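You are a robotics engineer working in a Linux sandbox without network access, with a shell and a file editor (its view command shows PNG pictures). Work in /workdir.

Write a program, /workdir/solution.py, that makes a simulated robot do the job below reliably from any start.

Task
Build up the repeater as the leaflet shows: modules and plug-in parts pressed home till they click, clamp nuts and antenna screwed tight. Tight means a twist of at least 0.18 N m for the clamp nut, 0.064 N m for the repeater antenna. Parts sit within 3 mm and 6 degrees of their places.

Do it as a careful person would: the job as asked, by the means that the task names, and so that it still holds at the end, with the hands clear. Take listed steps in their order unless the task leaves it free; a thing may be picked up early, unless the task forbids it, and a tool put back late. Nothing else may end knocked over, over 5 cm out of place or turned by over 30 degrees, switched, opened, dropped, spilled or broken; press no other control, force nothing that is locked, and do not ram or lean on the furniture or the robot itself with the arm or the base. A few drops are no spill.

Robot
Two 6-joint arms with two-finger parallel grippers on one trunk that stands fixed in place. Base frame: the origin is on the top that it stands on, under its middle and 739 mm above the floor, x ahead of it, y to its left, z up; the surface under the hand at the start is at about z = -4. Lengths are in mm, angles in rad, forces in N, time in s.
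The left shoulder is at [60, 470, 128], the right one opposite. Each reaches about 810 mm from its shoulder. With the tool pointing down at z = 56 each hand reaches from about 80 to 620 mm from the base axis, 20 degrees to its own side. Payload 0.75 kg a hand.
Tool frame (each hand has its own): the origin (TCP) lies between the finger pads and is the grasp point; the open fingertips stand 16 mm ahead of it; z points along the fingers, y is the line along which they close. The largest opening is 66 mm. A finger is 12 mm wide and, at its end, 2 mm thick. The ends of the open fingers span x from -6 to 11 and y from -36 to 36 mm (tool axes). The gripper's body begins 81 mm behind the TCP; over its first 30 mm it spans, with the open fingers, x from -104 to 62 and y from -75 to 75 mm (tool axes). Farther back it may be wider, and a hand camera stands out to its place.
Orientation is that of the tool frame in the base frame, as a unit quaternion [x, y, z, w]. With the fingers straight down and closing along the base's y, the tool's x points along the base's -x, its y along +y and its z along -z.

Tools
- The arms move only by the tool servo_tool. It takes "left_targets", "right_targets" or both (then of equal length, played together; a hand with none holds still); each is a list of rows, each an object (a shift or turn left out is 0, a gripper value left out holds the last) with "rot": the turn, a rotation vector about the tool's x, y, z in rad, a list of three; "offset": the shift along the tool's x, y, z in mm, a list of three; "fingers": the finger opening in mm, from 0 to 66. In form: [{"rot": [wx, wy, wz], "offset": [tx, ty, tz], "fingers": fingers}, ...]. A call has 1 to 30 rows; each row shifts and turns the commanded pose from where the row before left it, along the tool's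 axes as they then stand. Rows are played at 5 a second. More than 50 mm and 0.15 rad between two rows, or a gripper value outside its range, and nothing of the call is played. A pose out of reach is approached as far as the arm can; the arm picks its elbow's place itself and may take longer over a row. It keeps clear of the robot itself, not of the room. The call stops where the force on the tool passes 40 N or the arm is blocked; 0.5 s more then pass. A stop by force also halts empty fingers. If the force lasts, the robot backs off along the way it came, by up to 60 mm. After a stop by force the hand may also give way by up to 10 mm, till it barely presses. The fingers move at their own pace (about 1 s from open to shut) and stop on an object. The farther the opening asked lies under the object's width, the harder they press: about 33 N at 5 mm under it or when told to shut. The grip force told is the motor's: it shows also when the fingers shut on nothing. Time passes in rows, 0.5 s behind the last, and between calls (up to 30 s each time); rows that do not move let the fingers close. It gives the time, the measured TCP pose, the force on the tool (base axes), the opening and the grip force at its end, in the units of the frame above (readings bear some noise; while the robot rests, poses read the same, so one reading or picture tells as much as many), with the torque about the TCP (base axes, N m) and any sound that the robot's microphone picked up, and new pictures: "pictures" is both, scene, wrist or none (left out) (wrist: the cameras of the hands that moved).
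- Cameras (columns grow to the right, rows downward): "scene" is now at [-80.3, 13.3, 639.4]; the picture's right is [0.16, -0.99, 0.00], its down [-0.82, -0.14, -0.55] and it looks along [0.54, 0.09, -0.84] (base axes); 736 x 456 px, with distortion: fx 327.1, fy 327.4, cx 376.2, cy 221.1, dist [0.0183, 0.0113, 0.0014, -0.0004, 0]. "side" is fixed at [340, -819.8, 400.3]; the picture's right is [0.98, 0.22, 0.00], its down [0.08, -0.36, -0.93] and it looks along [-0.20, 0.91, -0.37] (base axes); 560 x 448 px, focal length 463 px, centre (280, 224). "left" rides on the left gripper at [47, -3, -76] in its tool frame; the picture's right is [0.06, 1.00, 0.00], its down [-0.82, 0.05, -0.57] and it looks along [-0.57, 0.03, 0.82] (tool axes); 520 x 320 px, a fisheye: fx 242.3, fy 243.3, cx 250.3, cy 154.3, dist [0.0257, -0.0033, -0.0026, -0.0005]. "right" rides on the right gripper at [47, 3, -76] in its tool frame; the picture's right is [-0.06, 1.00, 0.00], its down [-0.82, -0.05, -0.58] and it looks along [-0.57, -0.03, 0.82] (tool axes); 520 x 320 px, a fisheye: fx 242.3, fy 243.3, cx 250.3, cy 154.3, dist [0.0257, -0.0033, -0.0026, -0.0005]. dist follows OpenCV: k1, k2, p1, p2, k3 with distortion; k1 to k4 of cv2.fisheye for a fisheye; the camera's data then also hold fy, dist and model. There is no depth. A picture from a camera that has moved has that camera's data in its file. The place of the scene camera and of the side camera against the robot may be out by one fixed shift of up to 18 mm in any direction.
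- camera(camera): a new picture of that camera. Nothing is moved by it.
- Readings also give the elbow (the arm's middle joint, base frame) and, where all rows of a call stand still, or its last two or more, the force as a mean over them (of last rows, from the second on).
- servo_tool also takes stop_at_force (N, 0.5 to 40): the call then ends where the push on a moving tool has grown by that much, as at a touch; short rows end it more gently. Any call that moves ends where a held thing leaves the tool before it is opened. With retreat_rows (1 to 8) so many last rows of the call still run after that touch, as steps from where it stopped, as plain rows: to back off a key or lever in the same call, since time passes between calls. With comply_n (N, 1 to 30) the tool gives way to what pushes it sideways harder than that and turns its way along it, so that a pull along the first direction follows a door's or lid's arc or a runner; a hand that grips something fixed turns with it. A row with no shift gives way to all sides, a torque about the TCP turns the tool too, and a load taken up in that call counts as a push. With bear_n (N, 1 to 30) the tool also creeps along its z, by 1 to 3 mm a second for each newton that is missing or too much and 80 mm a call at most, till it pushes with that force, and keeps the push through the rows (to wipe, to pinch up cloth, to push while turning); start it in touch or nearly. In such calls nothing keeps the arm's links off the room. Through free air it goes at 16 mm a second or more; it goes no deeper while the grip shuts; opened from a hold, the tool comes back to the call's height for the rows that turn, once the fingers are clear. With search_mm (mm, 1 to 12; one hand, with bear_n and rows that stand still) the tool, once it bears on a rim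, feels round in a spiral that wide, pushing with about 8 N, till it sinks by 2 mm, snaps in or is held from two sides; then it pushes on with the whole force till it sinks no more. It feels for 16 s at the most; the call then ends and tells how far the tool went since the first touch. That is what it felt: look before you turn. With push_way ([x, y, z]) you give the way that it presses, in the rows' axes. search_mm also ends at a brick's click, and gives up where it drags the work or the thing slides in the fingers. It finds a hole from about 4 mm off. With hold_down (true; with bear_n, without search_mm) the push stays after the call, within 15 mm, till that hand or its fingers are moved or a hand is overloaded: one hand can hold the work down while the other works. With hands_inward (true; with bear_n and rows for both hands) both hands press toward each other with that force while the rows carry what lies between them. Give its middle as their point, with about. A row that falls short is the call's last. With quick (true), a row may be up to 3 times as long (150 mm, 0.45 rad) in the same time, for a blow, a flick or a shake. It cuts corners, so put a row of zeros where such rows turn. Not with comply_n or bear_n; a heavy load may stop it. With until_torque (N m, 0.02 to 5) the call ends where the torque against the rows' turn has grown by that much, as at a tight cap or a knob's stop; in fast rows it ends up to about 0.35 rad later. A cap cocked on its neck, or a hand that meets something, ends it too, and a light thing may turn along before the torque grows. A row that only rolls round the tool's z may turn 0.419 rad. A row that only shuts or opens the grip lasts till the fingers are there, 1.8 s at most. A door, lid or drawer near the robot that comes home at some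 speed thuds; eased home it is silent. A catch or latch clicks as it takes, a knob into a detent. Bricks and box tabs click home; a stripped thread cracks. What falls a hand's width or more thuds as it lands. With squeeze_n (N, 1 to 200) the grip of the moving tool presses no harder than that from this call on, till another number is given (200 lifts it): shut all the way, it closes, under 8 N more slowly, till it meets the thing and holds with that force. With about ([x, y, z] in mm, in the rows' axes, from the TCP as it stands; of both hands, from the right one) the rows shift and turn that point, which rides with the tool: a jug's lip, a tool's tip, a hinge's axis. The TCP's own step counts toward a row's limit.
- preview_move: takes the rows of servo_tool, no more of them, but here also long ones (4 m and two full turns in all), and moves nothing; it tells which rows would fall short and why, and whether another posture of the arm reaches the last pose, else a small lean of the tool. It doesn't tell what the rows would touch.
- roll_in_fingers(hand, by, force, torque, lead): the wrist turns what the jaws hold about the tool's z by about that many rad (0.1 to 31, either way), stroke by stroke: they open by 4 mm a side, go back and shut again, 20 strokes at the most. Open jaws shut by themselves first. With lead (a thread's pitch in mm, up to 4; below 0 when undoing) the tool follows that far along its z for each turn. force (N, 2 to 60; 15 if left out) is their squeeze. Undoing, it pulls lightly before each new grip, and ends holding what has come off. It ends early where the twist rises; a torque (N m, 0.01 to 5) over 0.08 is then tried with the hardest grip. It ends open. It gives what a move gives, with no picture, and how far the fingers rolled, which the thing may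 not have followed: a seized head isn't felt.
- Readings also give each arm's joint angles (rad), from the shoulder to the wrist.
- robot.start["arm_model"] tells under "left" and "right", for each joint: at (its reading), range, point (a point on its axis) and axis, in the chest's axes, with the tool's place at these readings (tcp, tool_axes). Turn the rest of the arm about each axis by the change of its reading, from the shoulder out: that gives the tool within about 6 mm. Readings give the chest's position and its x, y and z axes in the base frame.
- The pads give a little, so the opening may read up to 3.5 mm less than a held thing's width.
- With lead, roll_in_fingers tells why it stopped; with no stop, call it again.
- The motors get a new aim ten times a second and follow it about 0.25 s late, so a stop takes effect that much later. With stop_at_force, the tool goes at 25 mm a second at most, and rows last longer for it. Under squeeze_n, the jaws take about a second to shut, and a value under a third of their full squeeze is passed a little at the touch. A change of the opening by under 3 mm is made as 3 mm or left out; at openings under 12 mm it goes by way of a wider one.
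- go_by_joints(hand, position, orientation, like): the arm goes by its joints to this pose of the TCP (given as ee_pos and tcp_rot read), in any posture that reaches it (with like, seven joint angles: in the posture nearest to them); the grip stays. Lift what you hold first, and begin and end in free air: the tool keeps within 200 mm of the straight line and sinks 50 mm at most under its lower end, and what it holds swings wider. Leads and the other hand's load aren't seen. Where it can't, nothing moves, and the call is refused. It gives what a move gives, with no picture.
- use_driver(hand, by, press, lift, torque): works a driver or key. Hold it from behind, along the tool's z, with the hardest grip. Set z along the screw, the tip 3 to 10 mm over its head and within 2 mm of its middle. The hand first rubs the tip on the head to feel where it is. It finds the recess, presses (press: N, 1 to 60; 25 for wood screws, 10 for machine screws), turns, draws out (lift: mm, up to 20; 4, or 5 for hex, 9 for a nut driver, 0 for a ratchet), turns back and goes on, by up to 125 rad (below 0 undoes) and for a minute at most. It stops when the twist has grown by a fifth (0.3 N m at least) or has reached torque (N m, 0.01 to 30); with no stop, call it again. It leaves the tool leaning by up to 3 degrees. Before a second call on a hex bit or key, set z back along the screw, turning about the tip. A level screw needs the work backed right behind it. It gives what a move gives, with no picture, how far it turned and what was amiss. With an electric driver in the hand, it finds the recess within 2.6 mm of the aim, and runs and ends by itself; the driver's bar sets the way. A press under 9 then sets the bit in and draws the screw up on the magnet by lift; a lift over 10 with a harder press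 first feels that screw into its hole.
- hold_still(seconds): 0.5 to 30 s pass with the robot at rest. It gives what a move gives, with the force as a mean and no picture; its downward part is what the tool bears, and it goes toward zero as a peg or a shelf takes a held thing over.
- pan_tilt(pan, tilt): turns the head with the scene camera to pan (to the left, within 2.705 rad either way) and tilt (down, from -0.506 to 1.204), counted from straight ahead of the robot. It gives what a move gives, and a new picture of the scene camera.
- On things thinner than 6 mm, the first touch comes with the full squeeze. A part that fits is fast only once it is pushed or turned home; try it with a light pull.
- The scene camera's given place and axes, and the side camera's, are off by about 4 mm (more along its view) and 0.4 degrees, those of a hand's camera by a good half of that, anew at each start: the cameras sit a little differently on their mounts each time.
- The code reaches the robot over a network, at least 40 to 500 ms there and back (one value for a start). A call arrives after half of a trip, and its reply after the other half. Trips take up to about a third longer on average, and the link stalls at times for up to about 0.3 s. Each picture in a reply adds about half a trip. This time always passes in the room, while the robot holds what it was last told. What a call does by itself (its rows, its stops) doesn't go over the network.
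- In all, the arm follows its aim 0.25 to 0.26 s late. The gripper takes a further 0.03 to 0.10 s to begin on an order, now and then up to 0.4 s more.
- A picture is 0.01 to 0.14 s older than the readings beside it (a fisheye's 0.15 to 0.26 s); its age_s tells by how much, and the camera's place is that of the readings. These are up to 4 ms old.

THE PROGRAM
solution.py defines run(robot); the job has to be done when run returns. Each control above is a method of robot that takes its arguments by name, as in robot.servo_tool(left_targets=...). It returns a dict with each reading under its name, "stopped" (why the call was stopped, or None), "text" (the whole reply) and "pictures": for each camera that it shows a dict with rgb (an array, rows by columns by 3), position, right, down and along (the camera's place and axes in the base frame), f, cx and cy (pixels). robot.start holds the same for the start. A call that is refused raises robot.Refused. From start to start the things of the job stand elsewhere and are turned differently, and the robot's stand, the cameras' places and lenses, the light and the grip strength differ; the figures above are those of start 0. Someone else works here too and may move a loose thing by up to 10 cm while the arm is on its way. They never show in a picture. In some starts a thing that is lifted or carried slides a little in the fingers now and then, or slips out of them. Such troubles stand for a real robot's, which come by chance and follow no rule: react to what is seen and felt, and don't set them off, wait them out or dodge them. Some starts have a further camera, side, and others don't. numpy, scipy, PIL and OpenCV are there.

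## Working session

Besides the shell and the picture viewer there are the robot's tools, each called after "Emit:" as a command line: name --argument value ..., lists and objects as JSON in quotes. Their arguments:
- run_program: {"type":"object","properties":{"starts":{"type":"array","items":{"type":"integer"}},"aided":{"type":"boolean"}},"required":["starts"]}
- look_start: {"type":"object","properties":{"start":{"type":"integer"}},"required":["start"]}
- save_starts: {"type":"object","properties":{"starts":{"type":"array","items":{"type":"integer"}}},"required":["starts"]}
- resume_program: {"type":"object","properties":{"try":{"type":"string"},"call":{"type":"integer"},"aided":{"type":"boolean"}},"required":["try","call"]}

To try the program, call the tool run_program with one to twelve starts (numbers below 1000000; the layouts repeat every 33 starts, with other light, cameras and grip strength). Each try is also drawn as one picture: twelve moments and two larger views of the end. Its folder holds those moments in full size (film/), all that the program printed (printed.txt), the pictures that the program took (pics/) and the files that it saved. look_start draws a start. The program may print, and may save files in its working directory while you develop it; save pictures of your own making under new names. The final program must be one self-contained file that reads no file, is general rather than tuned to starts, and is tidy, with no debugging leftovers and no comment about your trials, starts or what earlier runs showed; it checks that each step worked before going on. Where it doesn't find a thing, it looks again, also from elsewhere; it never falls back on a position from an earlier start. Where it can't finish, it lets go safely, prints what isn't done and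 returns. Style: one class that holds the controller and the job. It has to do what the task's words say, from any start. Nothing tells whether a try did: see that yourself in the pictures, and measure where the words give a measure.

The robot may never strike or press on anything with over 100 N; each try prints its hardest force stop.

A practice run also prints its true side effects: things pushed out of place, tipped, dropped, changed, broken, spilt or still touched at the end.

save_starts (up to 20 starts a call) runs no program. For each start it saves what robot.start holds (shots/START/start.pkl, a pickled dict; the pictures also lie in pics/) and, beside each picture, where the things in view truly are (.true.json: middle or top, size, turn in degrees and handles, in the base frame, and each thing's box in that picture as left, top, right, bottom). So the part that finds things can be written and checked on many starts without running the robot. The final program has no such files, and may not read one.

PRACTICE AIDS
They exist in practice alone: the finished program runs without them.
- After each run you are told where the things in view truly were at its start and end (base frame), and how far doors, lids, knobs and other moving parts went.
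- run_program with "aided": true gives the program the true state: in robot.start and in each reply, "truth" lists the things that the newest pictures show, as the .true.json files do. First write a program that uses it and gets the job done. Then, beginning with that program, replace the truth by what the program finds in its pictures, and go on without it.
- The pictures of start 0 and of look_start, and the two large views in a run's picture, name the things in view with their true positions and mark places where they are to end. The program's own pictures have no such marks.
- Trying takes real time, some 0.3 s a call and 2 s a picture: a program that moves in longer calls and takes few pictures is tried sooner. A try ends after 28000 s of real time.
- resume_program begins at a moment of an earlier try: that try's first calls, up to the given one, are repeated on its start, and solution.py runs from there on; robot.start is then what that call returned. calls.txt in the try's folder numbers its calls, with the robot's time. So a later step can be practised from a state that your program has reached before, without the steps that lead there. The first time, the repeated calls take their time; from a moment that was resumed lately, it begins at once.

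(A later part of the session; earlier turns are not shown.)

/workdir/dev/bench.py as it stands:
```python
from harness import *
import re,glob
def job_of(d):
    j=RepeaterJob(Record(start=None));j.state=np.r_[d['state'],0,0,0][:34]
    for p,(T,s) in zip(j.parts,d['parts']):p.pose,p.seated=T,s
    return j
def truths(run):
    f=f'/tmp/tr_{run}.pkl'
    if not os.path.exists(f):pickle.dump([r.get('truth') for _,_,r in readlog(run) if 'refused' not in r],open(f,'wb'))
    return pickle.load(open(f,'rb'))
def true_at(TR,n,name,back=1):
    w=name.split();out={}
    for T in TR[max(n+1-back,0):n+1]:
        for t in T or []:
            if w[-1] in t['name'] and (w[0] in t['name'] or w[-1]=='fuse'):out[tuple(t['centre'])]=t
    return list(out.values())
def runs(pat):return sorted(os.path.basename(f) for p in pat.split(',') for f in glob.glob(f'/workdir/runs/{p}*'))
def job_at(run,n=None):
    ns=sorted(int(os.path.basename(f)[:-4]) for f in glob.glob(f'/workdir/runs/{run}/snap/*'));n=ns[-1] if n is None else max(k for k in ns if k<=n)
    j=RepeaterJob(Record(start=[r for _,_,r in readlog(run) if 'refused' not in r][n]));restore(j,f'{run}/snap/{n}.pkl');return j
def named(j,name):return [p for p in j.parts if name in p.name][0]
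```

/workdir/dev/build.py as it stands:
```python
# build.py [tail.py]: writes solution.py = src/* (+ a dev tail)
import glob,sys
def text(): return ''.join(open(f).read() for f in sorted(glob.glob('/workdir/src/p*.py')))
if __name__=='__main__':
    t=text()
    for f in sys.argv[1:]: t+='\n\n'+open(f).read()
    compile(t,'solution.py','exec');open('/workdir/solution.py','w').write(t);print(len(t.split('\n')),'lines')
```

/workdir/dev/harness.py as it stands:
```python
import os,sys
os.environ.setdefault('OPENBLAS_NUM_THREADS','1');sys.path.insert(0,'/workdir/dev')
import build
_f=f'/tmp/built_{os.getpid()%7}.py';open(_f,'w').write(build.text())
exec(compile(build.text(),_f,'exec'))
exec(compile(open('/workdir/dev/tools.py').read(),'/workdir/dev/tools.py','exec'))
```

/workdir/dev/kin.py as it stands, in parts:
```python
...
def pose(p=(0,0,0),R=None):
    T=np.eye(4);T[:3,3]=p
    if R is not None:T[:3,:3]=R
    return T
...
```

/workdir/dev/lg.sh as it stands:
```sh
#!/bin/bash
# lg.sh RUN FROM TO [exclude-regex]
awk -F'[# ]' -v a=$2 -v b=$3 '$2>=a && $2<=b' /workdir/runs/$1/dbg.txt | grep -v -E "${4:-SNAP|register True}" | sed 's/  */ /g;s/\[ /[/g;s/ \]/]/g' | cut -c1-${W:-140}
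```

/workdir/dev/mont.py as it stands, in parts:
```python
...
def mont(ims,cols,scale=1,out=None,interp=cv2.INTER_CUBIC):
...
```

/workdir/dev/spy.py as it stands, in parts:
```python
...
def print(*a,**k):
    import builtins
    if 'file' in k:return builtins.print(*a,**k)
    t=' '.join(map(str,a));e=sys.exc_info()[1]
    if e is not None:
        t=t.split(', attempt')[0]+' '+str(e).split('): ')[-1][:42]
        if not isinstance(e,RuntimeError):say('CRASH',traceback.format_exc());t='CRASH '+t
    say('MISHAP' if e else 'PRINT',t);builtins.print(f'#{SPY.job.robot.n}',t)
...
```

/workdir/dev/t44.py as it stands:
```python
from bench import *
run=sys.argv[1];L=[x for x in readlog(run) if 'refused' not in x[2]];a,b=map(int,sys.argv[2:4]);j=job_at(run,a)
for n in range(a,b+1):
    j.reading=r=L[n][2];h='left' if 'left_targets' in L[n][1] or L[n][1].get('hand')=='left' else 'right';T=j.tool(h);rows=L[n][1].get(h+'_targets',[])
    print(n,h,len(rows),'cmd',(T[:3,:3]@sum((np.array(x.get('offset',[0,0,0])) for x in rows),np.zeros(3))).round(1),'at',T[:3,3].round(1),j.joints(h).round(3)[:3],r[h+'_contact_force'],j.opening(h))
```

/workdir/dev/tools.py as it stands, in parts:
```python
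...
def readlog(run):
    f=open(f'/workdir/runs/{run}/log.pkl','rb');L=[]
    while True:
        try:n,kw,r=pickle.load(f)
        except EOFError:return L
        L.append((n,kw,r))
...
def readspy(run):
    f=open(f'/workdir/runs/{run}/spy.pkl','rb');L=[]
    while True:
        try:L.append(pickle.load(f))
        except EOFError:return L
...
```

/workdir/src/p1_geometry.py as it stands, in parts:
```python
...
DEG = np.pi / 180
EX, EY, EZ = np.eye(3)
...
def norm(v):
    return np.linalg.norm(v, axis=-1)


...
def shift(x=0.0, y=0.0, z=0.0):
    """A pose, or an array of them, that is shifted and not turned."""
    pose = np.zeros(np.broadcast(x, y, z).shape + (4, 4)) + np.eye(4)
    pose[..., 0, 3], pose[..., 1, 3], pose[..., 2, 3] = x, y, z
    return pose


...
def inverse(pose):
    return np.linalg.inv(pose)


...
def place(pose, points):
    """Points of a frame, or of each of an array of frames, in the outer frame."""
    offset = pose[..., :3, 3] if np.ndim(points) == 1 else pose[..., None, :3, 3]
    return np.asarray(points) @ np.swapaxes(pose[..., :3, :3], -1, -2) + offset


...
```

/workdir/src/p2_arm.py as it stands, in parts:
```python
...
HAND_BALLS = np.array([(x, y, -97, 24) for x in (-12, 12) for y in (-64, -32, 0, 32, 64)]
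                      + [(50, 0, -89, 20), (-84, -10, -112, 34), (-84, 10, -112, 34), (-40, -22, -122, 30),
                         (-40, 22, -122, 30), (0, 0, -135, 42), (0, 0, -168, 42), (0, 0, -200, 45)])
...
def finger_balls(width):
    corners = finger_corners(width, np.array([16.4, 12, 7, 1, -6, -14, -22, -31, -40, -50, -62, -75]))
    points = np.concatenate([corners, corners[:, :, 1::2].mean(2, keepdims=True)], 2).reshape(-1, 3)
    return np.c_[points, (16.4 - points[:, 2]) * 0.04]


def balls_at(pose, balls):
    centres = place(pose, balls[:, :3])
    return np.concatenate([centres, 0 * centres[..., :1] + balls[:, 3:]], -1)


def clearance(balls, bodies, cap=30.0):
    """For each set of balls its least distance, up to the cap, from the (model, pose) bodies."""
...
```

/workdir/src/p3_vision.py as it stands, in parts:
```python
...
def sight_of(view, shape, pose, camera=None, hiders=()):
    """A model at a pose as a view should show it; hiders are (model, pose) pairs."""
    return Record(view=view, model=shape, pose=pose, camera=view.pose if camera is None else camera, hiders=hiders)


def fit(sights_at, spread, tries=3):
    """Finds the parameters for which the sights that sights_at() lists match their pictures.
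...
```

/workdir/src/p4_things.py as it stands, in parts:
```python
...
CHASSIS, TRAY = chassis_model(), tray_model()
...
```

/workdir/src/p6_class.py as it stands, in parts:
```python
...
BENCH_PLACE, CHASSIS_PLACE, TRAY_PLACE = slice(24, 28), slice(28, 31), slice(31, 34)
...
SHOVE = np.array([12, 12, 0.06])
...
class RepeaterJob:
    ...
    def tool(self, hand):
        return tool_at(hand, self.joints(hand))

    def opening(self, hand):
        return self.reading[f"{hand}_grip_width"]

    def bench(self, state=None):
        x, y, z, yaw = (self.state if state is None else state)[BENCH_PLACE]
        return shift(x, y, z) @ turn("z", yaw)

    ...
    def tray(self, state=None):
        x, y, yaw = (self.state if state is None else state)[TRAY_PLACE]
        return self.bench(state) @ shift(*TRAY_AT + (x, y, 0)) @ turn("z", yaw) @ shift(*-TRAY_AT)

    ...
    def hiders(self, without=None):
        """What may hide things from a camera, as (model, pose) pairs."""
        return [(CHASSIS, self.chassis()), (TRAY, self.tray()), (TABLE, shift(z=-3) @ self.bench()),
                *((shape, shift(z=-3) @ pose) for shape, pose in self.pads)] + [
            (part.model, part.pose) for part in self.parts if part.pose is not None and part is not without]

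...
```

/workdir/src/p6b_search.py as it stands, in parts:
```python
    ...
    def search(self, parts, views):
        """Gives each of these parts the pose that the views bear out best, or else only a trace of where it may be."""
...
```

View /workdir/v/a.png

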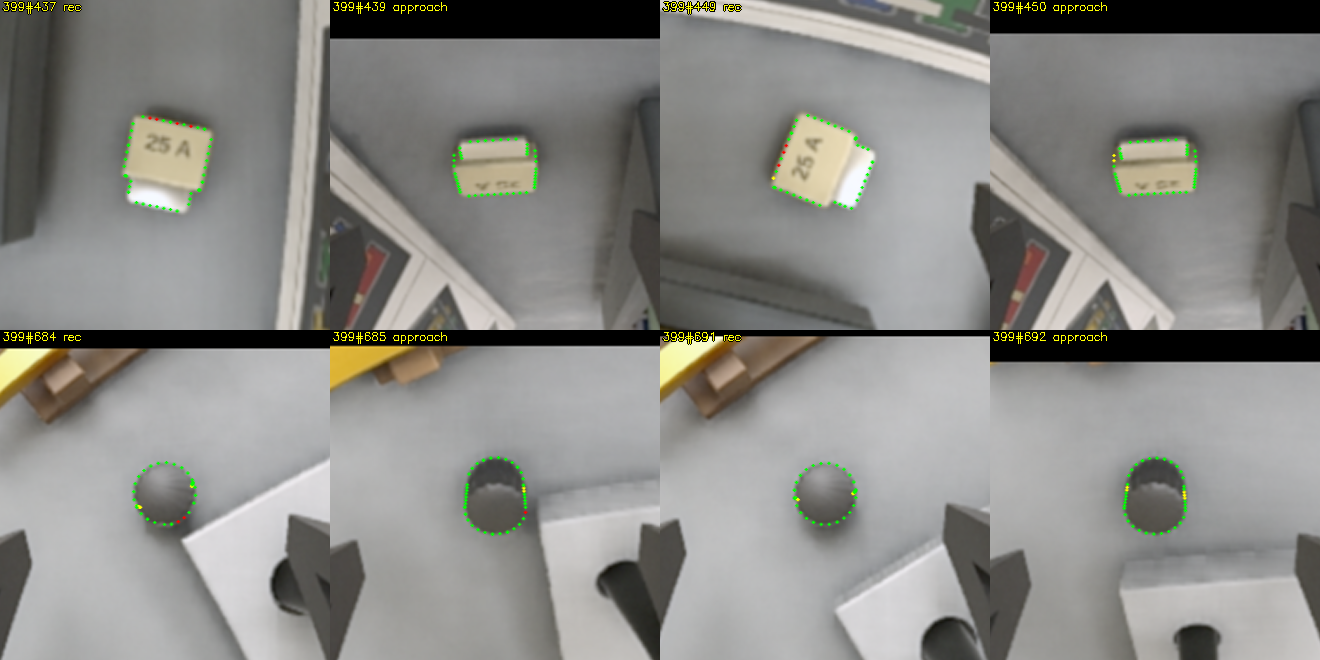

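```bash
cd /workdir/dev; cat > mov.py <<'E'
# mov.py RUNS : when do non-job things move
from bench import *
for run in runs(sys.argv[1]):
    TR=truths(run);last={};first={}
    for n,T in enumerate(TR):
        for t in T or []:
            if re.search('module|fuse|crystal|link|knob|key|clamp bar',t['name']):continue
            c=np.array(t['centre']);k=t['name'];a=t.get('turn',t.get('turn_deg',0))
            if k in last and 2<norm(c-last[k][1])<200:print(run,k,last[k][0],'->',n,(c-last[k][1]).round(),'total',(c-first[k]).round())
            last[k]=(n,c);first.setdefault(k,c)
E
python mov.py 037_start399; python -c "
from bench import *
print({t['name'] for T in truths('037_start399') for t in T or []}); print(truths('037_start399')[0][0])"
```

```text
{'pink channel crystal', 'control module', 'brown channel crystal', 'blade fuse', 'squelch knob', 'power module', 'plan key', 'clamp bar', 'teal channel crystal', 'orange link plug', 'black link plug', 'transmitter module', 'white link plug', 'receiver module', 'purple channel crystal'}
{'name': 'clamp bar', 'centre': [198.0, 48.0, 15.0], 'size': [256.0, 16.0, 10.0], 'yaw': -99.0, 'tilt': 0, 'foot_top_z': [10.0, 20.0]}
```

```bash
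cd /workdir/dev; cat > mov.py <<'E'
# mov.py RUNS : when do the chassis / tray estimates move
from bench import *
for run in runs(sys.argv[1]):
    last=None
    for tag,n,d in readspy(run):
        if 'state' not in d:continue
        s=np.r_[d['state'],0,0,0][:34];v=np.r_[s[28:30],s[30]/DEG,s[31:33],s[33]/DEG]
        if last is None:last=v
        if (abs(v-last)>[3,3,1.5,3,3,1.5]).any():print(run,n,tag,d.get('name'),v.round(1));last=v
E
python mov.py 036,037; sed -n 250,330p ../src/p6_class.py
```

```text
037_start399 710 rec plan key [  0.2   0.1  -0.1 -19.1 -24.9  -3.7]
            cover(view, np.concatenate([corners[:, 1:], corners[:, :-1]], 2).reshape(-1, 8, 3), 3)
        return view

    def register(self, view, tries=3):
        """Finds the view's true pose by the chassis and the tray, and learns from it."""
        size = len(self.state)
        self.doubt = self.doubt + np.diag(DRIFT ** 2)
        jitter = (0.0008 + 0.08 * stretch(view.joints), 0.0008) if view.hand else (7, 0.007)
        root = np.diag(np.r_[np.zeros(size), np.repeat(jitter, 3)])
        root[:size, :size] = np.linalg.cholesky(self.doubt)
        hiders = self.hiders()
        modules = [(part, self.hiders(part)) for part in self.parts if part.seated and part.kind == "module"]

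        def sights_at(x):
            state = self.state + x[:size]
            camera, chassis = self.camera_of(view, state, x[size:]), self.chassis(state)
            return [sight_of(view, CHASSIS, chassis, camera, hiders[1:]),
                    sight_of(view, TRAY, self.tray(state), camera, hiders[:1] + hiders[2:]),
                    *(sight_of(view, part.model, chassis @ part.seat, camera, others) for part, others in modules)]

        result = fit(sights_at, root, tries)
        for own, sights in ((CHASSIS_PLACE, np.arange(len(modules) + 2) != 1), (TRAY_PLACE, [1])):
            if view.hand and result.found[sights].sum() < 0.5 * result.sought[sights].sum() - 5:
                shoved = fit(sights_at, np.c_[root, np.eye(len(root))[:, own] * SHOVE], tries)
                result = shoved if shoved.share > result.share + 0.1 else result
        good = result.share > 0.55 and result.found.sum() > 40
        if good:
            self.state, self.doubt = self.state + result.x[:size], result.cov[:size, :size]
            view.pose = self.camera_of(view, self.state, result.x[size:])
            for part in self.parts:
                part.pose = self.chassis() @ part.seat if part.seated else part.pose
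        return good

    def find_mounts(self):
        """Finds where each hand's camera sits by the fingers in its first picture."""
        for hand in HANDS:
            view = make_view(self.reading["pictures"][hand])
            self.mounts[hand] = inverse(self.read_pose(hand)) @ view.pose
            fingers, own = fingers_model(self.opening(hand)), MOUNTS[hand]
            result, mount = max(((fit(lambda x: [sight_of(view, fingers, np.eye(4), nudged(mount, x))], FIRST_DOUBT[own], 4), mount)
                                 for mount in self.mounts[hand] @ shift(z=np.arange(-9, 13, 3))),
                                key=lambda pair: pair[0].share - 0.004 * pair[0].strain ** 2)
            if result.share > 0.6:
                self.mounts[hand], self.state[own], self.doubt[own, own] = mount, result.x, result.cov

    def find_bench(self, view):
        """Finds the dark chassis beside the light tray."""
        x, y = np.meshgrid(np.arange(-160, 441, 4), np.arange(-120, 121, 4))
        pattern = np.float32((abs(x - TRAY_AT[0]) < 120) & (abs(y - TRAY_AT[1]) < 105)) - 0.4 * ((abs(x) < 135) & (abs(y) < 75))
        xs, ys, guesses = np.arange(-700, 900, 4), np.arange(0, 760, 4), []
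        for yaw in np.arange(-120, -59, 3) * DEG:
            frame = shift(z=20) @ turn("z", yaw)
            scores = cv2.matchTemplate(plan_of(view, frame, xs, ys)[0].mean(2), np.float32(pattern), cv2.TM_CCOEFF_NORMED)
            guesses += [(scores[j, i], *place(frame, at(xs[i] + 160, ys[j] + 120, -25)), yaw)
                        for j, i in np.argwhere(scores == ndimage.maximum_filter(scores, 15))]
        for _, *self.state[BENCH_PLACE] in sorted(guesses, reverse=True)[:25]:
            if self.register(view, 6):
                return True
        self.state[BENCH_PLACE] = 0
        return False

    def park(self):
        """Takes the arms out of the way."""
        for hand in HANDS:
            if hand not in self.goals:
                start = self.joints(hand)
                raised = start - (0, 0.2, 0, 0, 0, 0)
                self.play(hand, np.r_[joint_path(start, raised), joint_path(raised, PARKED)], fingers=OPEN)
        if self.busy:
            self.travel(self.busy, PARKED, fingers=OPEN)
            self.busy = None

    def look_at(self, hands, point, distance, side=EZ, bearing=None, without=None):
        """Takes a picture of a point, from as near to the given side as an arm can; None if none can."""
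        yaw, pitch, roll, farther = (a.ravel() for a in np.meshgrid(
            np.arange(0, 360, 20) * DEG, np.arange(-72, 49, 12) * DEG, (-0.4, 0, 0.4), (0, 40, 90)))
        gaze, reach = at(-np.sin(20 * DEG), 0, np.cos(20 * DEG)), distance + farther
        poses = shift(*point) @ turn("z", yaw) @ turn("y", np.pi - pitch) @ turn("x", roll)
        sides = -poses[:, :3, :3] @ gaze
        poses = poses @ shift(*-(HAND_CAMERA + np.outer(reach, gaze)).T)
        rays = point + sides[:, None] * np.linspace(15, reach, 20).T[..., None]
```

```bash
cd /workdir; W=150 dev/lg.sh 037_start399 0 690 | grep -E "neighbour|PLAN|MISHAP|SEARCH|CALL|settle" | cut -c1-120 | tail -60; cat dev/at.py
```

```text
#0 0 CALL survey
#22 114 PLAN power module left w60 c5.4 g0.0 30>-60 [-20. -260. 60.]
#35 150 PLAN power module left w32 c0.8 g0.0 60>-30 seat
#60 219 PLAN receiver module left w60 c6.4 g0.3 -20>70 [-240. -200. 60.]
#73 253 PLAN receiver module left w32 c0.8 g0.0 50>-40 seat
#100 338 SEARCH control module [-355. -33. 16.] .18 .92*
#102 352 PLAN control module left w60 c6.6 g0.6 -20>70 [-240. -200. 60.]
#114 384 PLAN control module left w32 c0.8 g0.0 50>-40 seat
#136 447 PLAN transmitter module left w60 c5.3 g0.0 20>-70 [-320. 120. 60.]
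#148 480 PLAN transmitter module left w32 c0.6 g0.0 50>-40 seat
#173 544 PLAN clamp bar left w16 c0.1 g0.0 0>0 seat
#192 603 PLAN left clamp nut right w25 c4.0 g0.0 0>0 [-60. -260. 7.]
#203 631 PLAN left clamp nut left w25 c0.2 g0.0 -22>-22 seat
#294 840 PLAN right clamp nut right w25 c0.0 g0.0 -7>-7 seat
#380 1033 PLAN orange link right w12 c0.6 g0.3 -30>-30 seat
#397 1081 neighbour pink crystal 0.41/30
#397 1081 PLAN white link right w44 c1.9 g0.6 -30>60 seat
#414 1128 PLAN black link left w44 c1.8 g0.6 -30>60 seat
#437 1198 PLAN rear fuse right w26 c10.8 g1.3 -45>-45 [160. -240. 5.]
#441 1211 settle [2.9 -4. 0.2] [-9.4 -8. 3.7]
#445 1222 MISHAP rear fuse the fingers are blocked
#449 1232 PLAN rear fuse right w26 c11.4 g1.9 -45>-45 [160. -240. 5.]
#452 1242 settle [3. -4.8 0.7] [-9.4 -8.1 4.]
#456 1252 MISHAP rear fuse the fingers are blocked
#460 1263 PLAN rear fuse right w26 c12.1 g2.5 -43>-45 [160. -240. 5.]
#464 1274 settle [3.1 -4.5 0.1] [-9.7 -7.7 4.]
#477 1308 PLAN rear fuse left w26 c1.8 g0.6 -38>52 seat
#483 1333 settle [1.6 -0.6 2.2] [-3.2 9.8 2.2]
#507 1398 SEARCH front fuse [360. -144. 4.] .28 .95*
#508 1402 PLAN front fuse right w26 c7.2 g0.6 -0>0 [-60. -260. 5.]
#520 1434 PLAN front fuse left w26 c2.6 g1.3 -45>45 seat
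#526 1459 settle [1.7 -2. 0.7] [1.9 -1.6 3.7]
#553 1527 neighbour pink crystal 0.51/33
#553 1527 PLAN teal crystal right w20 c6.1 g0.3 -0>0 [160. -240. 6.]
#564 1552 PLAN teal crystal right w20 c1.6 g0.6 -38>52 seat
#583 1609 PLAN purple crystal right w20 c8.9 g0.6 30>30 [240. -260. 6.]
#596 1645 PLAN purple crystal left w20 c2.2 g0.6 -52>38 seat
#602 1666 settle [2.2 1.7 0.1] [-3.2 13.4 3.]
#625 1724 PLAN brown crystal right w20 c6.2 g0.3 -0>0 [160. -240. 6.]
#628 1732 settle [0.3 0.5 -3.9] [3. 1.6 5.]
#641 1763 PLAN brown crystal right w20 c1.6 g0.6 -38>52 seat
#658 1810 PLAN pink crystal right w20 c3.6 g0.6 -37>52 seat
#684 1880 neighbour plan key 0.13/23
#684 1880 SEARCH plan key None .05 .05 .12
#684 1880 neighbour antenna 0.06/45
#684 1880 SEARCH antenna [271. -89. 26.] .41 .41 .34 .33 .47 .51 .35 .21 .18 .62* .00 .00
#684 1880 PLAN squelch knob right w20 c0.4 g0.3 -15>-15 seat
#687 1893 settle [2.9 -1.4 10.1] [-1.8 -2.6 21.]
#687 1893 MISHAP squelch knob the fingers are blocked
# at.py RUN x y z from to [maxdist] [mm] : crops of all pictures that show a base-frame point
from harness import *
import glob
run=sys.argv[1];P=np.array(list(map(float,sys.argv[2:5])));a,b=int(sys.argv[5]),int(sys.argv[6]);D=float(sys.argv[7]) if len(sys.argv)>7 else 350;mm=float(sys.argv[8]) if len(sys.argv)>8 else 70
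T=[]
for f in sorted(glob.glob(f'/workdir/runs/{run}/pics/*.png'),key=lambda f:int(os.path.basename(f).split('_')[0])):
    n=int(os.path.basename(f).split('_')[0])
    if not a<=n<=b:continue
    d=json.load(open(f.replace('.png','.json')))
    dist=norm(np.array(d['position'])-P)
    if dist>D:continue
    v=make_view(loadpic(f));q=place(inverse(v.pose),P)
    if q[2]<30:continue
    p=project(v,q)
    if not lookup(v.clear,p[None])[0]:continue
    r=mm/dist*v.focal[0];S=160;M=np.array([[S/2/r,0,S/2-p[0]*S/2/r],[0,S/2/r,S/2-p[1]*S/2/r]])
    im=cv2.warpAffine((255*(np.clip(v.rgb[...,::-1],0,255)/255)**.7).astype(np.uint8),M,(S,S),flags=cv2.INTER_CUBIC)
    cv2.putText(im,f'{n} {dist:.0f}',(3,12),0,.4,(0,255,255),1);T.append(im)
print(len(T));T=T[:40];T+=[T[0]*0]*(-len(T)%8)
cv2.imwrite('/workdir/v/a.png',np.vstack([np.hstack(T[i:i+8]) for i in range(0,len(T),8)]))
```

```bash
cd /workdir/dev; cat > t101.py <<'E'
from bench import *
run=sys.argv[1];a,b=map(int,sys.argv[2:4])
for tag,n,d in readspy(run):
    if tag in('rec','approach') and a<=n<=b:
        j=job_of(d);v=fat(d['view']);h=j.hiders();h=h[:1]+h[2:]
        def s(x):
            st=j.state.copy();st[TRAY_PLACE]=x;return [sight_of(v,TRAY,j.tray(st),None,h)]
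        r0=fit(s,np.array([1,1,.005]),0)
        if r0.sought.sum()<15:continue
        r=fit(s,SHOVE,4);r2=fit(lambda x:s(x+[-19,-25,-.065]),SHOVE,4)
        print(n,tag,d['name'],f'{r0.share:.2f}/{r0.sought.sum():.0f}',f'{r.share:.2f}',(r.x*[1,1,57]).round(),f'{r2.share:.2f}',((r2.x+[-19,-25,-.065])*[1,1,57]).round())
E
python t101.py 037_start399 380 715
```

```text
380 rec orange link 0.94/120 0.94 [-0. -0.  0.] 0.94 [-0. -0.  0.]
382 approach orange link 0.98/80 0.98 [ 0. -0. -0.] 0.98 [ 0. -0. -0.]
397 rec white link 0.96/41 0.96 [ 0. -0.  0.] 0.96 [ 0. -0.  0.]
398 approach white link 0.97/44 0.97 [ 0. -0.  0.] 0.53 [-26.  -0.   0.]
419 approach black link 0.92/53 0.92 [-1. -3.  0.] 0.92 [-1. -3. -0.]
437 rec rear fuse 0.94/26 0.93 [ 0. -1.  0.] 0.93 [ 0. -1.  0.]
449 rec rear fuse 0.97/39 0.97 [ 0. -1.  0.] 0.97 [ 0. -1.  0.]
460 rec rear fuse 0.97/36 0.97 [ 0. -1.  0.] 0.97 [ 0. -1.  0.]
505 rec front fuse 0.96/75 0.96 [ 0. -1.  0.] 0.96 [ 0. -1.  0.]
508 rec front fuse 0.97/59 0.98 [ 0. -1.  0.] 0.97 [ 0. -1.  0.]
509 approach front fuse 0.97/78 0.98 [ 0. -1.  0.] 0.98 [ 0. -1.  0.]
552 rec teal crystal 0.99/99 0.99 [ 0. -1.  0.] 0.98 [ 0. -1.  0.]
553 rec teal crystal 0.97/114 0.97 [ 0. -1.  0.] 0.97 [ 0. -1.  0.]
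554 approach teal crystal 0.98/95 0.98 [ 0. -1.  0.] 0.98 [ 0. -1.  0.]
625 rec brown crystal 0.96/44 0.96 [ 0. -1.  0.] 0.96 [ 0. -1.  0.]
626 approach brown crystal 0.95/54 0.95 [ 1. -1.  0.] 0.95 [ 1. -1.  0.]
658 rec pink crystal 0.98/48 0.98 [ 0. -1.  0.] 0.98 [ 0. -1.  0.]
684 rec squelch knob 0.04/52 0.33 [ -6. -13.  -7.] 0.97 [ -8. -32.  -7.]
685 approach squelch knob 0.11/50 0.40 [  0.   3. -10.] 0.93 [ -7. -40. -10.]
691 rec squelch knob 0.04/49 0.84 [-18. -25.  -3.] 0.91 [-19. -25.  -4.]
692 approach squelch knob 0.06/66 0.93 [-18. -25.  -4.] 0.93 [-18. -25.  -4.]
710 rec plan key 0.05/114 0.94 [-19. -25.  -4.] 0.95 [-19. -25.  -4.]
712 rec plan key 0.02/86 0.63 [-19. -24.  -2.] 0.95 [-19. -25.  -4.]
714 approach plan key 0.02/101 0.97 [-19. -25.  -4.] 0.97 [-19. -25.  -4.]
```

```bash
cd /workdir/dev; python t44.py 037_start399 657 692; W=150 ./lg.sh 037_start399 655 684 2>/dev/null || (cd ..; W=150 dev/lg.sh 037_start399 655 684)
```

```text
657 right 11 cmd [-39.7  -4.7  33.8] at [339.1 -29.3 118.8] [1.3  0.43 1.62] [4.9, 11.9, -3.2] 23.9
658 right 30 cmd [-157.8 -334.7  -41.3] at [ 270.9 -370.    55. ] [ 0.76 -0.34  2.61] [3.1, 2.3, 0.6] 66.0
659 right 23 cmd [-89.7 -68.2  39.9] at [ 336.6 -362.5  134. ] [ 0.71 -0.16  2.16] [-4.7, -4.4, -2.7] 66.0
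660 right 23 cmd [  3.4  -8.2 -79.5] at [ 312.2 -355.4   54.1] [0.56 0.33 1.89] [-7.1, -3.1, 0.3] 66.0
661 right 3 cmd [-4.4 -4.8 -8.4] at [ 311.3 -356.8   49.3] [0.55 0.33 1.91] [0.9, 1.2, 3.3] 31.9
662 right 9 cmd [-15.8 -18.6 -32.3] at [ 294.9 -374.9   16.8] [0.54 0.34 2.03] [2.4, 1.4, 3.9] 31.9
663 right 2 cmd [0. 0. 0.] at [ 294.8 -375.7   16.5] [0.53 0.34 2.03] [3.0, 2.8, 3.7] 18.9
664 right 7 cmd [ 2.6  4.2 47.3] at [ 294.2 -376.4   57.4] [0.53 0.25 2.  ] [-1.1, -0.2, -5.9] 18.9
665 right 23 cmd [ -1.  183.8 124.1] at [ 382.4 -297.5  230.5] [0.83 0.   1.7 ] [-5.9, -5.6, -3.1] 18.9
666 right 23 cmd [-172.4  -25.8 -179.4] at [349.2 -25.5 130.9] [1.28 0.44 1.56] [-2.1, -8.6, 1.0] 18.9
667 right 5 cmd [ -0.1  -4.4 -26.7] at [348.8 -25.9 110.8] [1.28 0.46 1.58] [-0.5, 1.4, 3.0] 18.9
668 right 4 cmd [-0.3  2.  -6.7] at [350.7 -26.4 100.8] [1.28 0.48 1.59] [0.2, 0.7, 3.5] 18.9
669 right 6 cmd [ 0.   0.2 -7. ] at [350.6 -26.   94.9] [1.28 0.49 1.6 ] [-0.8, 0.3, 3.5] 18.9
670 right 5 cmd [-1.3 -0.8 -8.8] at [350.2 -26.1  92.7] [1.28 0.49 1.61] [-1.5, -0.8, 9.7] 18.9
671 right 4 cmd [ -1.3  -2.1 -11.6] at [350.1 -26.3  92.5] [1.28 0.49 1.61] [-4.2, 0.0, 18.7] 18.9
672 right 4 cmd [ -1.   -1.9 -11.2] at [350.2 -26.3  92.5] [1.28 0.49 1.61] [-5.7, -8.1, 25.4] 18.9
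673 right 2 cmd [ 3.   2.8 28.4] at [350.1 -26.3  92.3] [1.28 0.49 1.61] [0.6, 2.7, 6.8] 18.9
674 right 2 cmd [1.1 1.5 7.7] at [350.1 -26.3  92.3] [1.28 0.49 1.61] [-0.4, -2.6, -0.6] 18.9
675 right 2 cmd [0. 0. 0.] at [350.5 -26.5  92.3] [1.28 0.49 1.61] [1.1, 3.5, -0.1] 24.2
676 right 10 cmd [-39.7  -4.8  32.7] at [312.9 -28.6 120.5] [1.36 0.42 1.64] [4.0, 12.2, -2.7] 23.9
677 right 23 cmd [ 33.  -16.2 -20.9] at [363.1 -23.5 139.7] [0.97 0.71 0.79] [-11.1, -14.4, -5.9] 0.0
678 right 9 cmd [ -1.5  -1.  -19. ] at [363.3 -23.3 113.3] [0.97 0.7  0.89] [9.7, 12.1, 2.4] 0.0
679 right 4 cmd [ -0.3  -0.6 -11.3] at [362.3 -23.1 111. ] [0.97 0.7  0.9 ] [4.3, 6.1, 3.6] 0.0
680 right 5 cmd [-0.1 -0.2 -6.1] at [362.5 -22.9 110.8] [0.97 0.7  0.9 ] [7.2, 10.0, 11.6] 0.0
681 right 4 cmd [-0.8 -1.1 -8.2] at [362.5 -22.8 110.7] [0.98 0.7  0.9 ] [2.4, 2.8, 14.6] 0.0
682 right 4 cmd [-0.9 -1.3 -8. ] at [362.3 -22.7 109.4] [0.97 0.7  0.9 ] [-4.1, -6.0, 16.7] 0.0
683 right 4 cmd [ 2.1  3.7 52.4] at [362.3 -22.9 137.8] [0.98 0.71 0.79] [-9.8, -14.7, -4.8] 0.0
684 right 21 cmd [-174.3 -403.8   62.8] at [ 477.9 -361.4   53.5] [0.37 0.57 1.38] [12.3, 5.1, -0.8] 65.7
685 right 18 cmd [-10.6 -31.4   1.3] at [ 460.4 -392.6   66.8] [0.07 0.24 1.84] [10.7, 0.6, -1.4] 66.0
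686 right 3 cmd [ -0.3   4.9 -17.6] at [ 461.9 -388.9   57.6] [0.08 0.25 1.86] [1.8, -0.5, 3.5] 31.9
687 right 9 cmd [  4.3   9.2 -38.1] at [ 468.5 -380.6   30.6] [0.1  0.3  1.88] [-2.6, -3.0, 22.4] 32.9
688 right 2 cmd [ 5.7 -2.3 16.8] at [ 468.5 -380.4   30.9] [0.1  0.3  1.88] [-3.5, -0.1, 2.1] 31.9
689 right 2 cmd [0. 0. 0.] at [ 469.2 -380.7   31.1] [0.1  0.3  1.88] [1.5, 0.1, 1.4] 36.0
690 right 9 cmd [ -1.1 -12.5  53.6] at [ 464.6 -391.7   77.1] [0.07 0.21 1.84] [-0.7, -0.6, -6.5] 36.0
691 right 18 cmd [  4.3  11.3 -44.6] at [ 477.8 -365.    53.9] [0.36 0.57 1.38] [-11.7, -7.1, 7.0] 66.0
692 right 18 cmd [ -8.9 -34.7   6.6] at [ 462.5 -387.5   64. ] [0.08 0.27 1.8 ] [11.0, 0.7, -0.8] 66.0
#656 1800 fingers 24 -> 23.9 off [-0.1 0.2 0.] moved [0.2 0.1 0.3] 0.0
#657 1803 check_seat 0.92/27 [-0.2 0.6 1.6 3.8 0.6 1.2]
#657 1803 DONE brown crystal
#657 1803 BEGIN pink crystal
#658 1810 inspect pink crystal right 0.81 True [433. -116. 6.] [-0. -1. 0.] [0.81]
#658 1810 PLAN pink crystal right w20 c3.6 g0.6 -37>52 seat
#660 1821 approach 0.00/0 [360.1 -104.3 -66.4 -84.8 -35.6 35.7]
#663 1827 fingers 0 -> 18.9 off [0.3 0.1 0.3] moved [-0.1 -0.8 -0.3] 29.1
#664 1829 grip 0.78/45 [-0.1 -0.4 -0.1 -0.7 0. -0.1]
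#666 1840 SLID 0.69/41 [-0.1 -0.2 0.2 0.6 -0.1 0.]
#667 1842 grip 0.79/45 [0.2 -0.2 0. -1. 0. -0.]
#670 1848 grip 0.83/45 [0.2 -0.4 0.3 -1. 0. 0.]
#670 1848 miss [0.1 -0.2 3.2 0.3 0.6 -0.2] [-1.5 -0.8 9.7] IN aim [0. 0.] lag [0.1 -0.1 0.7]
#671 1850 push right 13 [-0.1 -0.3 3.] [-4.2 0. 18.7]
#672 1852 push right 18 [-0. -0.3 3.] [-5.7 -8.1 25.4]
#673 1853 grip 0.83/45 [0.1 -0.4 0.3 -1.1 0.1 0.2]
#673 1853 miss [0.1 -0.1 2.7 0.6 1.7 -0.9] [0.6 2.7 6.8] IN aim [0. 0.] lag [-0. -0.1 -0.2]
#675 1856 fingers 24 -> 24.2 off [0. 0. 0.] moved [0.4 -0.2 0.] 0.8
#676 1858 check_seat 0.86/36 [0.1 0.5 3.1 3.4 1.1 -0.8]
#679 1868 press right 6 [1.2 -1. 1.8] [4.3 6.1 3.6]
#680 1870 press right 8 [1.4 -0.8 1.7] [7.2 10. 11.6]
#681 1872 press right 13 [1.4 -0.7 1.6] [2.4 2.8 14.6]
#682 1873 servo_tool: None | heard: snap
#682 1873 press right 18 [1.2 -0.6 0.2] [-4.1 -6. 16.7]
#683 1875 DONE pink crystal
#683 1875 BEGIN squelch knob
#684 1880 inspect squelch knob right 0.83 True [439. 63. 7.] [-0. -0. 1.] [0.83]
#684 1880 neighbour plan key 0.13/23
#684 1880 SEARCH plan key None .05 .05 .12
#684 1880 neighbour antenna 0.06/45
#684 1880 SEARCH antenna [271. -89. 26.] .41 .41 .34 .33 .47 .51 .35 .21 .18 .62* .00 .00
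#684 1880 PLAN squelch knob right w20 c0.4 g0.3 -15>-15 seat
```

```bash
cd /workdir/dev; ls ../runs/037_start399/pics | grep png | awk -F_ '$1>=655 && $1<=692'; python - <<'E'
from bench import *
fs=[f for f in sorted(glob.glob('/workdir/runs/037_start399/pics/*.png')) if 657<=int(os.path.basename(f).split('_')[0])<=686]
ims=[]
for f in fs:
    im=cv2.imread(f);cv2.putText(im,os.path.basename(f),(3,14),0,.5,(0,255,255),1);ims.append(im)
mont(ims,3,1,'/workdir/v/a.png')
E
```

```text
659_left.png
665_left.png
666_left.png
667_left.png
670_left.png
676_left.png
681_left.png
685_right.png
686_right.png
```

View /workdir/v/a.png

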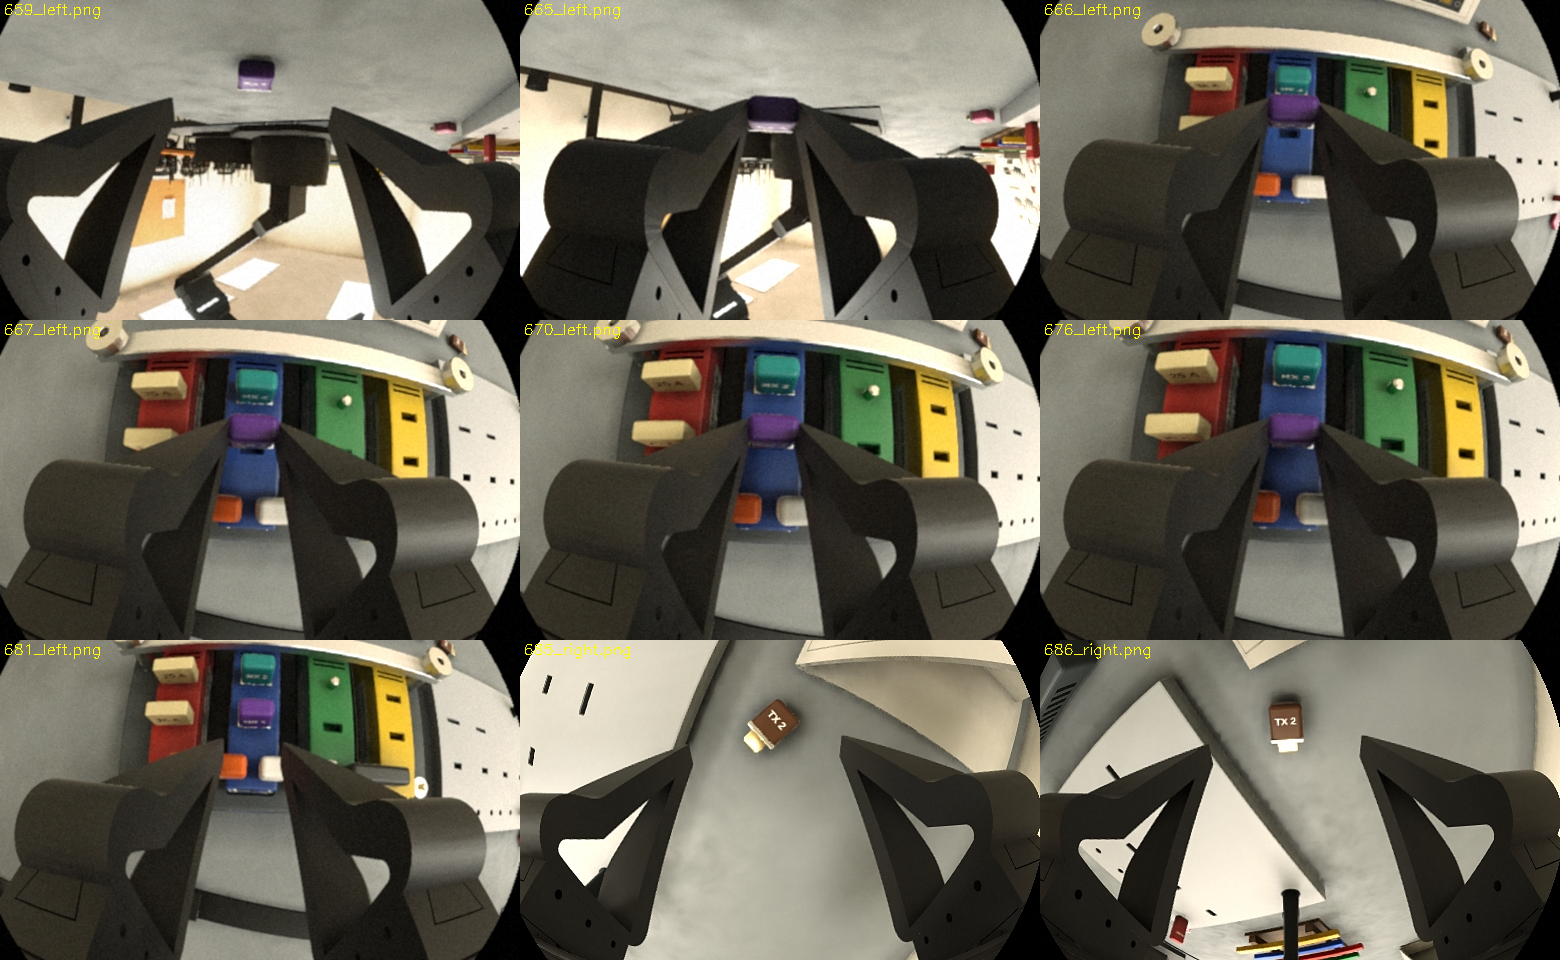

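```bash
cd /workdir/dev; grep -n "def readlog" -A14 harness.py; grep -n "def fat" -A10 harness.py;  ls ../runs/037_start399/pics | grep png | awk -F_ '$1>=715 && $1<=765' | tr '\n' ' '; python - <<'E'
from bench import *
L=[x for x in readlog('037_start399') if 'refused' not in x[2]]
for n in range(657,693):
    r=L[n][2]
    if r.get('pictures'):print(n,{k:(v.get('file') or [kk for kk in v][:12]) for k,v in r['pictures'].items()});break
E
```

```text
718_right.png 719_right.png 721_right.png 725_right.png 727_right.png 728_right.png 731_right.png 734_right.png 737_right.png 745_right.png 746_right.png 753_right.png 754_right.png 758_right.png 760_right.png 761_right.png 765_right.png 657 {'right': ['position', 'right', 'down', 'along', 'f', 'cx', 'cy', 'fy', 'dist', 'model', 'age_s', 'rgb']}
```

```bash
cd /workdir/dev; python - <<'E'
from bench import *
fs=[f for f in sorted(glob.glob('/workdir/runs/037_start399/pics/*.png')) if int(os.path.basename(f).split('_')[0]) in (719,721,725,727,734,737,745,746,753)]
ims=[]
for f in fs:
    im=cv2.imread(f);cv2.putText(im,os.path.basename(f),(3,14),0,.5,(0,255,255),1);ims.append(im)
mont(ims,3,1,'/workdir/v/a.png')
E
wc -l ../runs/037_start399/calls.txt; sed -n 1,8p ../runs/037_start399/calls.txt | cut -c1-160
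```

```text
822 ../runs/037_start399/calls.txt
1 2.0 s go_by_joints
2 6.4 s servo_tool
3 10.7 s servo_tool
4 11.7 s go_by_joints
5 17.7 s servo_tool
6 19.2 s pan_tilt
7 24.4 s servo_tool
8 31.1 s servo_tool
```

View /workdir/v/a.png

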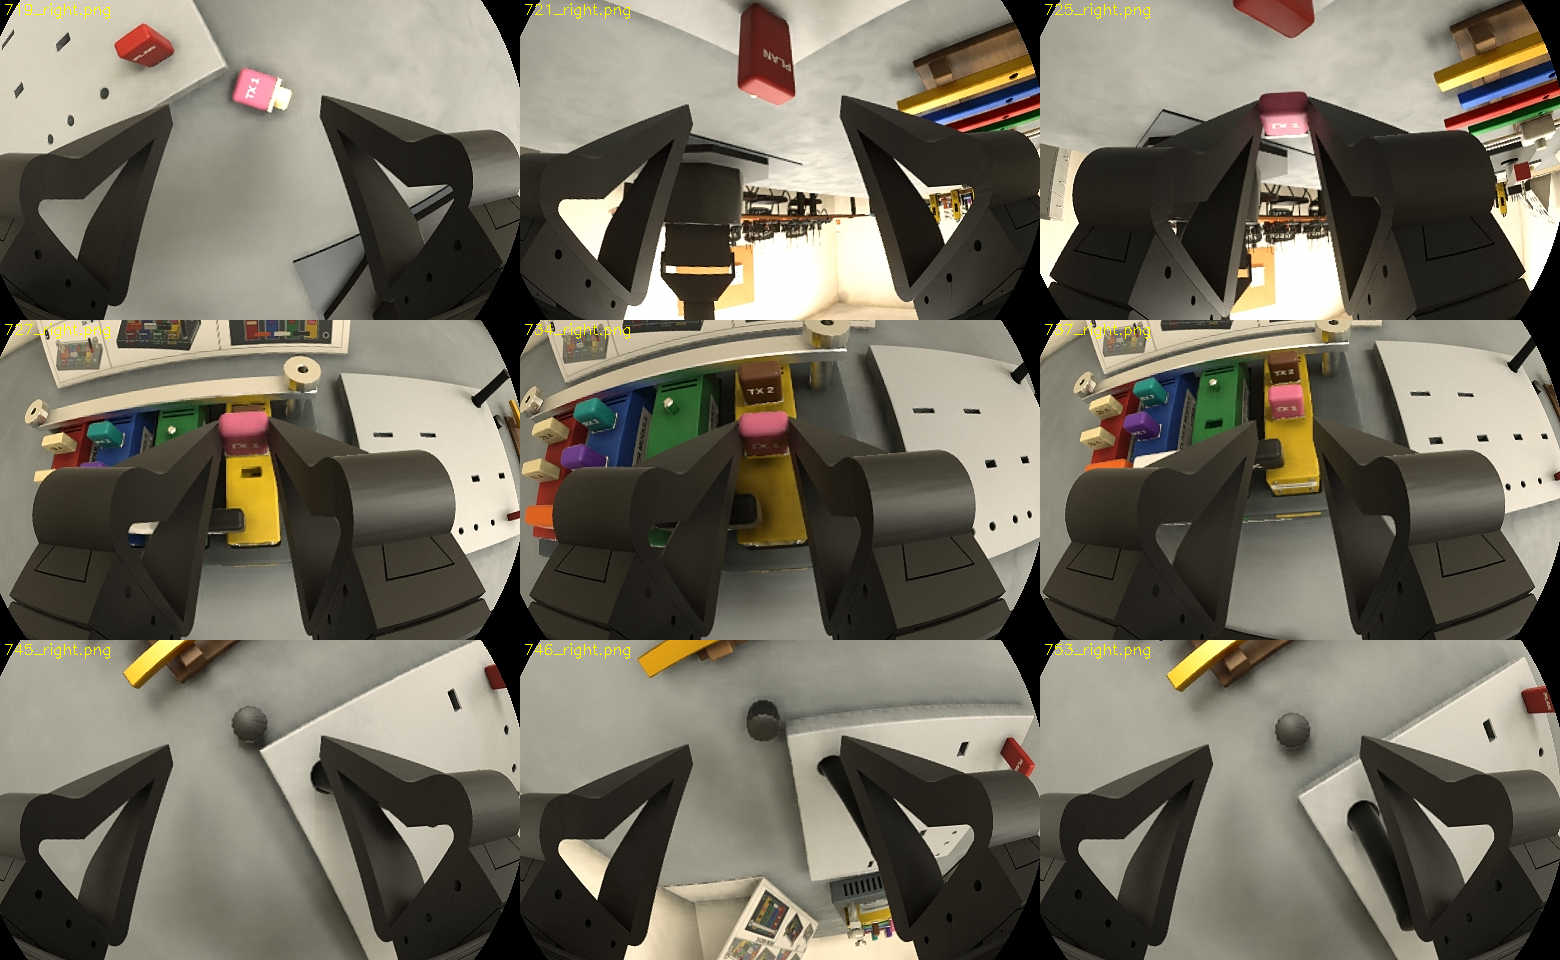

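```bash
cd /workdir/dev; cat > t102.py <<'E'
from bench import *
run='037_start399';L=[x for x in readlog(run) if 'refused' not in x[2]]
last=None
for tag,n,d in readspy(run):
    if 'parts' in d and n<=692:
        j=job_of(d);p=named(j,'antenna')
        v=None if p.pose is None else (tuple(place(inverse(j.bench())@p.pose,p.middle).round()),tuple(p.pose[2,:3].round(1)))
        if v is None or last is None or norm(np.array(v[0])-last[0])>5:print(n,tag,v)
        last=v
        if n==684 and tag=='rec':J=j
print('holder',p.holder)
j=J
for n in (683,684,685,686,687,690,691,692):
    j.reading=L[n][2];T=j.tool('right');b=balls_at(T,np.r_[HAND_BALLS,finger_balls(j.opening('right'))])
    out=[]
    for x in ((0,0,0),(-8,-32,-.12),(-7,-40,-.175),(-19,-25,-.065)):
        st=j.state.copy();st[TRAY_PLACE]=x;A=j.tray(st)@shift(*p.holder)@shift(z=-12)
        out.append((clearance(b,[(p.model,A)]).round(),place(A,0*EZ).round()))
    print(n,T[:3,3].round(),out)
E
python t102.py; sed -n 330,360p ../src/p6_class.py
```

```text
19 search None
19 second_opinion None
19 second_opinion ((np.float64(391.0), np.float64(88.0), np.float64(48.0)), (np.float64(-0.0), np.float64(0.1), np.float64(1.0)))
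692 approach ((np.float64(332.0), np.float64(64.0), np.float64(26.0)), (np.float64(-0.0), np.float64(-1.0), np.float64(0.0)))
holder [390.  90.  18.]
683 [362. -23. 138.] [(np.float64(30.0), array([ 489., -330.,    3.])), (np.float64(30.0), array([ 445., -334.,    3.])), (np.float64(30.0), array([ 432., -339.,    3.])), (np.float64(30.0), array([ 457., -318.,    3.]))]
684 [ 478. -362.   54.] [(np.float64(21.0), array([ 489., -330.,    3.])), (np.float64(-4.0), array([ 445., -334.,    3.])), (np.float64(-3.0), array([ 432., -339.,    3.])), (np.float64(-5.0), array([ 457., -318.,    3.]))]
685 [ 460. -393.   67.] [(np.float64(30.0), array([ 489., -330.,    3.])), (np.float64(30.0), array([ 445., -334.,    3.])), (np.float64(28.0), array([ 432., -339.,    3.])), (np.float64(30.0), array([ 457., -318.,    3.]))]
686 [ 462. -389.   58.] [(np.float64(30.0), array([ 489., -330.,    3.])), (np.float64(30.0), array([ 445., -334.,    3.])), (np.float64(23.0), array([ 432., -339.,    3.])), (np.float64(30.0), array([ 457., -318.,    3.]))]
687 [ 468. -381.   31.] [(np.float64(30.0), array([ 489., -330.,    3.])), (np.float64(17.0), array([ 445., -334.,    3.])), (np.float64(11.0), array([ 432., -339.,    3.])), (np.float64(30.0), array([ 457., -318.,    3.]))]
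690 [ 464. -392.   77.] [(np.float64(30.0), array([ 489., -330.,    3.])), (np.float64(30.0), array([ 445., -334.,    3.])), (np.float64(29.0), array([ 432., -339.,    3.])), (np.float64(30.0), array([ 457., -318.,    3.]))]
691 [ 478. -365.   54.] [(np.float64(20.0), array([ 489., -330.,    3.])), (np.float64(-6.0), array([ 445., -334.,    3.])), (np.float64(-1.0), array([ 432., -339.,    3.])), (np.float64(-5.0), array([ 457., -318.,    3.]))]
692 [ 462. -388.   64.] [(np.float64(30.0), array([ 489., -330.,    3.])), (np.float64(30.0), array([ 445., -334.,    3.])), (np.float64(30.0), array([ 432., -339.,    3.])), (np.float64(30.0), array([ 457., -318.,    3.]))]
        rays = point + sides[:, None] * np.linspace(15, reach, 20).T[..., None]
        sight = clearance(np.concatenate([rays, 0 * rays[..., :1]], -1), self.bodies(without), 10.0)
        cost = (8 * norm(sides - unit(side)) + abs(roll) + 0.04 * farther - 0.4 * sight
                + (0 if bearing is None else abs(wrap(yaw - bearing))))
        options, bodies = [], self.bodies()
        for hand in hands:
            joints = joints_for(hand, poses)
            costs = (cost + 0.3 * abs(joints - self.joints(hand)).sum(1) + 12 * stretch(joints)
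                     + 0.01 * norm(point - SHOULDERS[hand]))
            order = [k for k in np.argsort(costs) if sight[k] > 2 and joint_room(joints[k]) > 0]
            for batch in np.array_split(order, len(order) // 60 + 1) if order else ():
                good = batch[self.room_at(hand, joints[batch], OPEN, bodies) > 18]
                if len(good):
                    options.append((costs[good[0]], hand, joints[good[0]]))
                    break
        if not options:
            return None
        _, hand, joints = min(options)
        self.travel(hand, joints, fingers=OPEN, pictures="wrist")
        view = self.last_view(hand)
        self.register(view)
        return view
```

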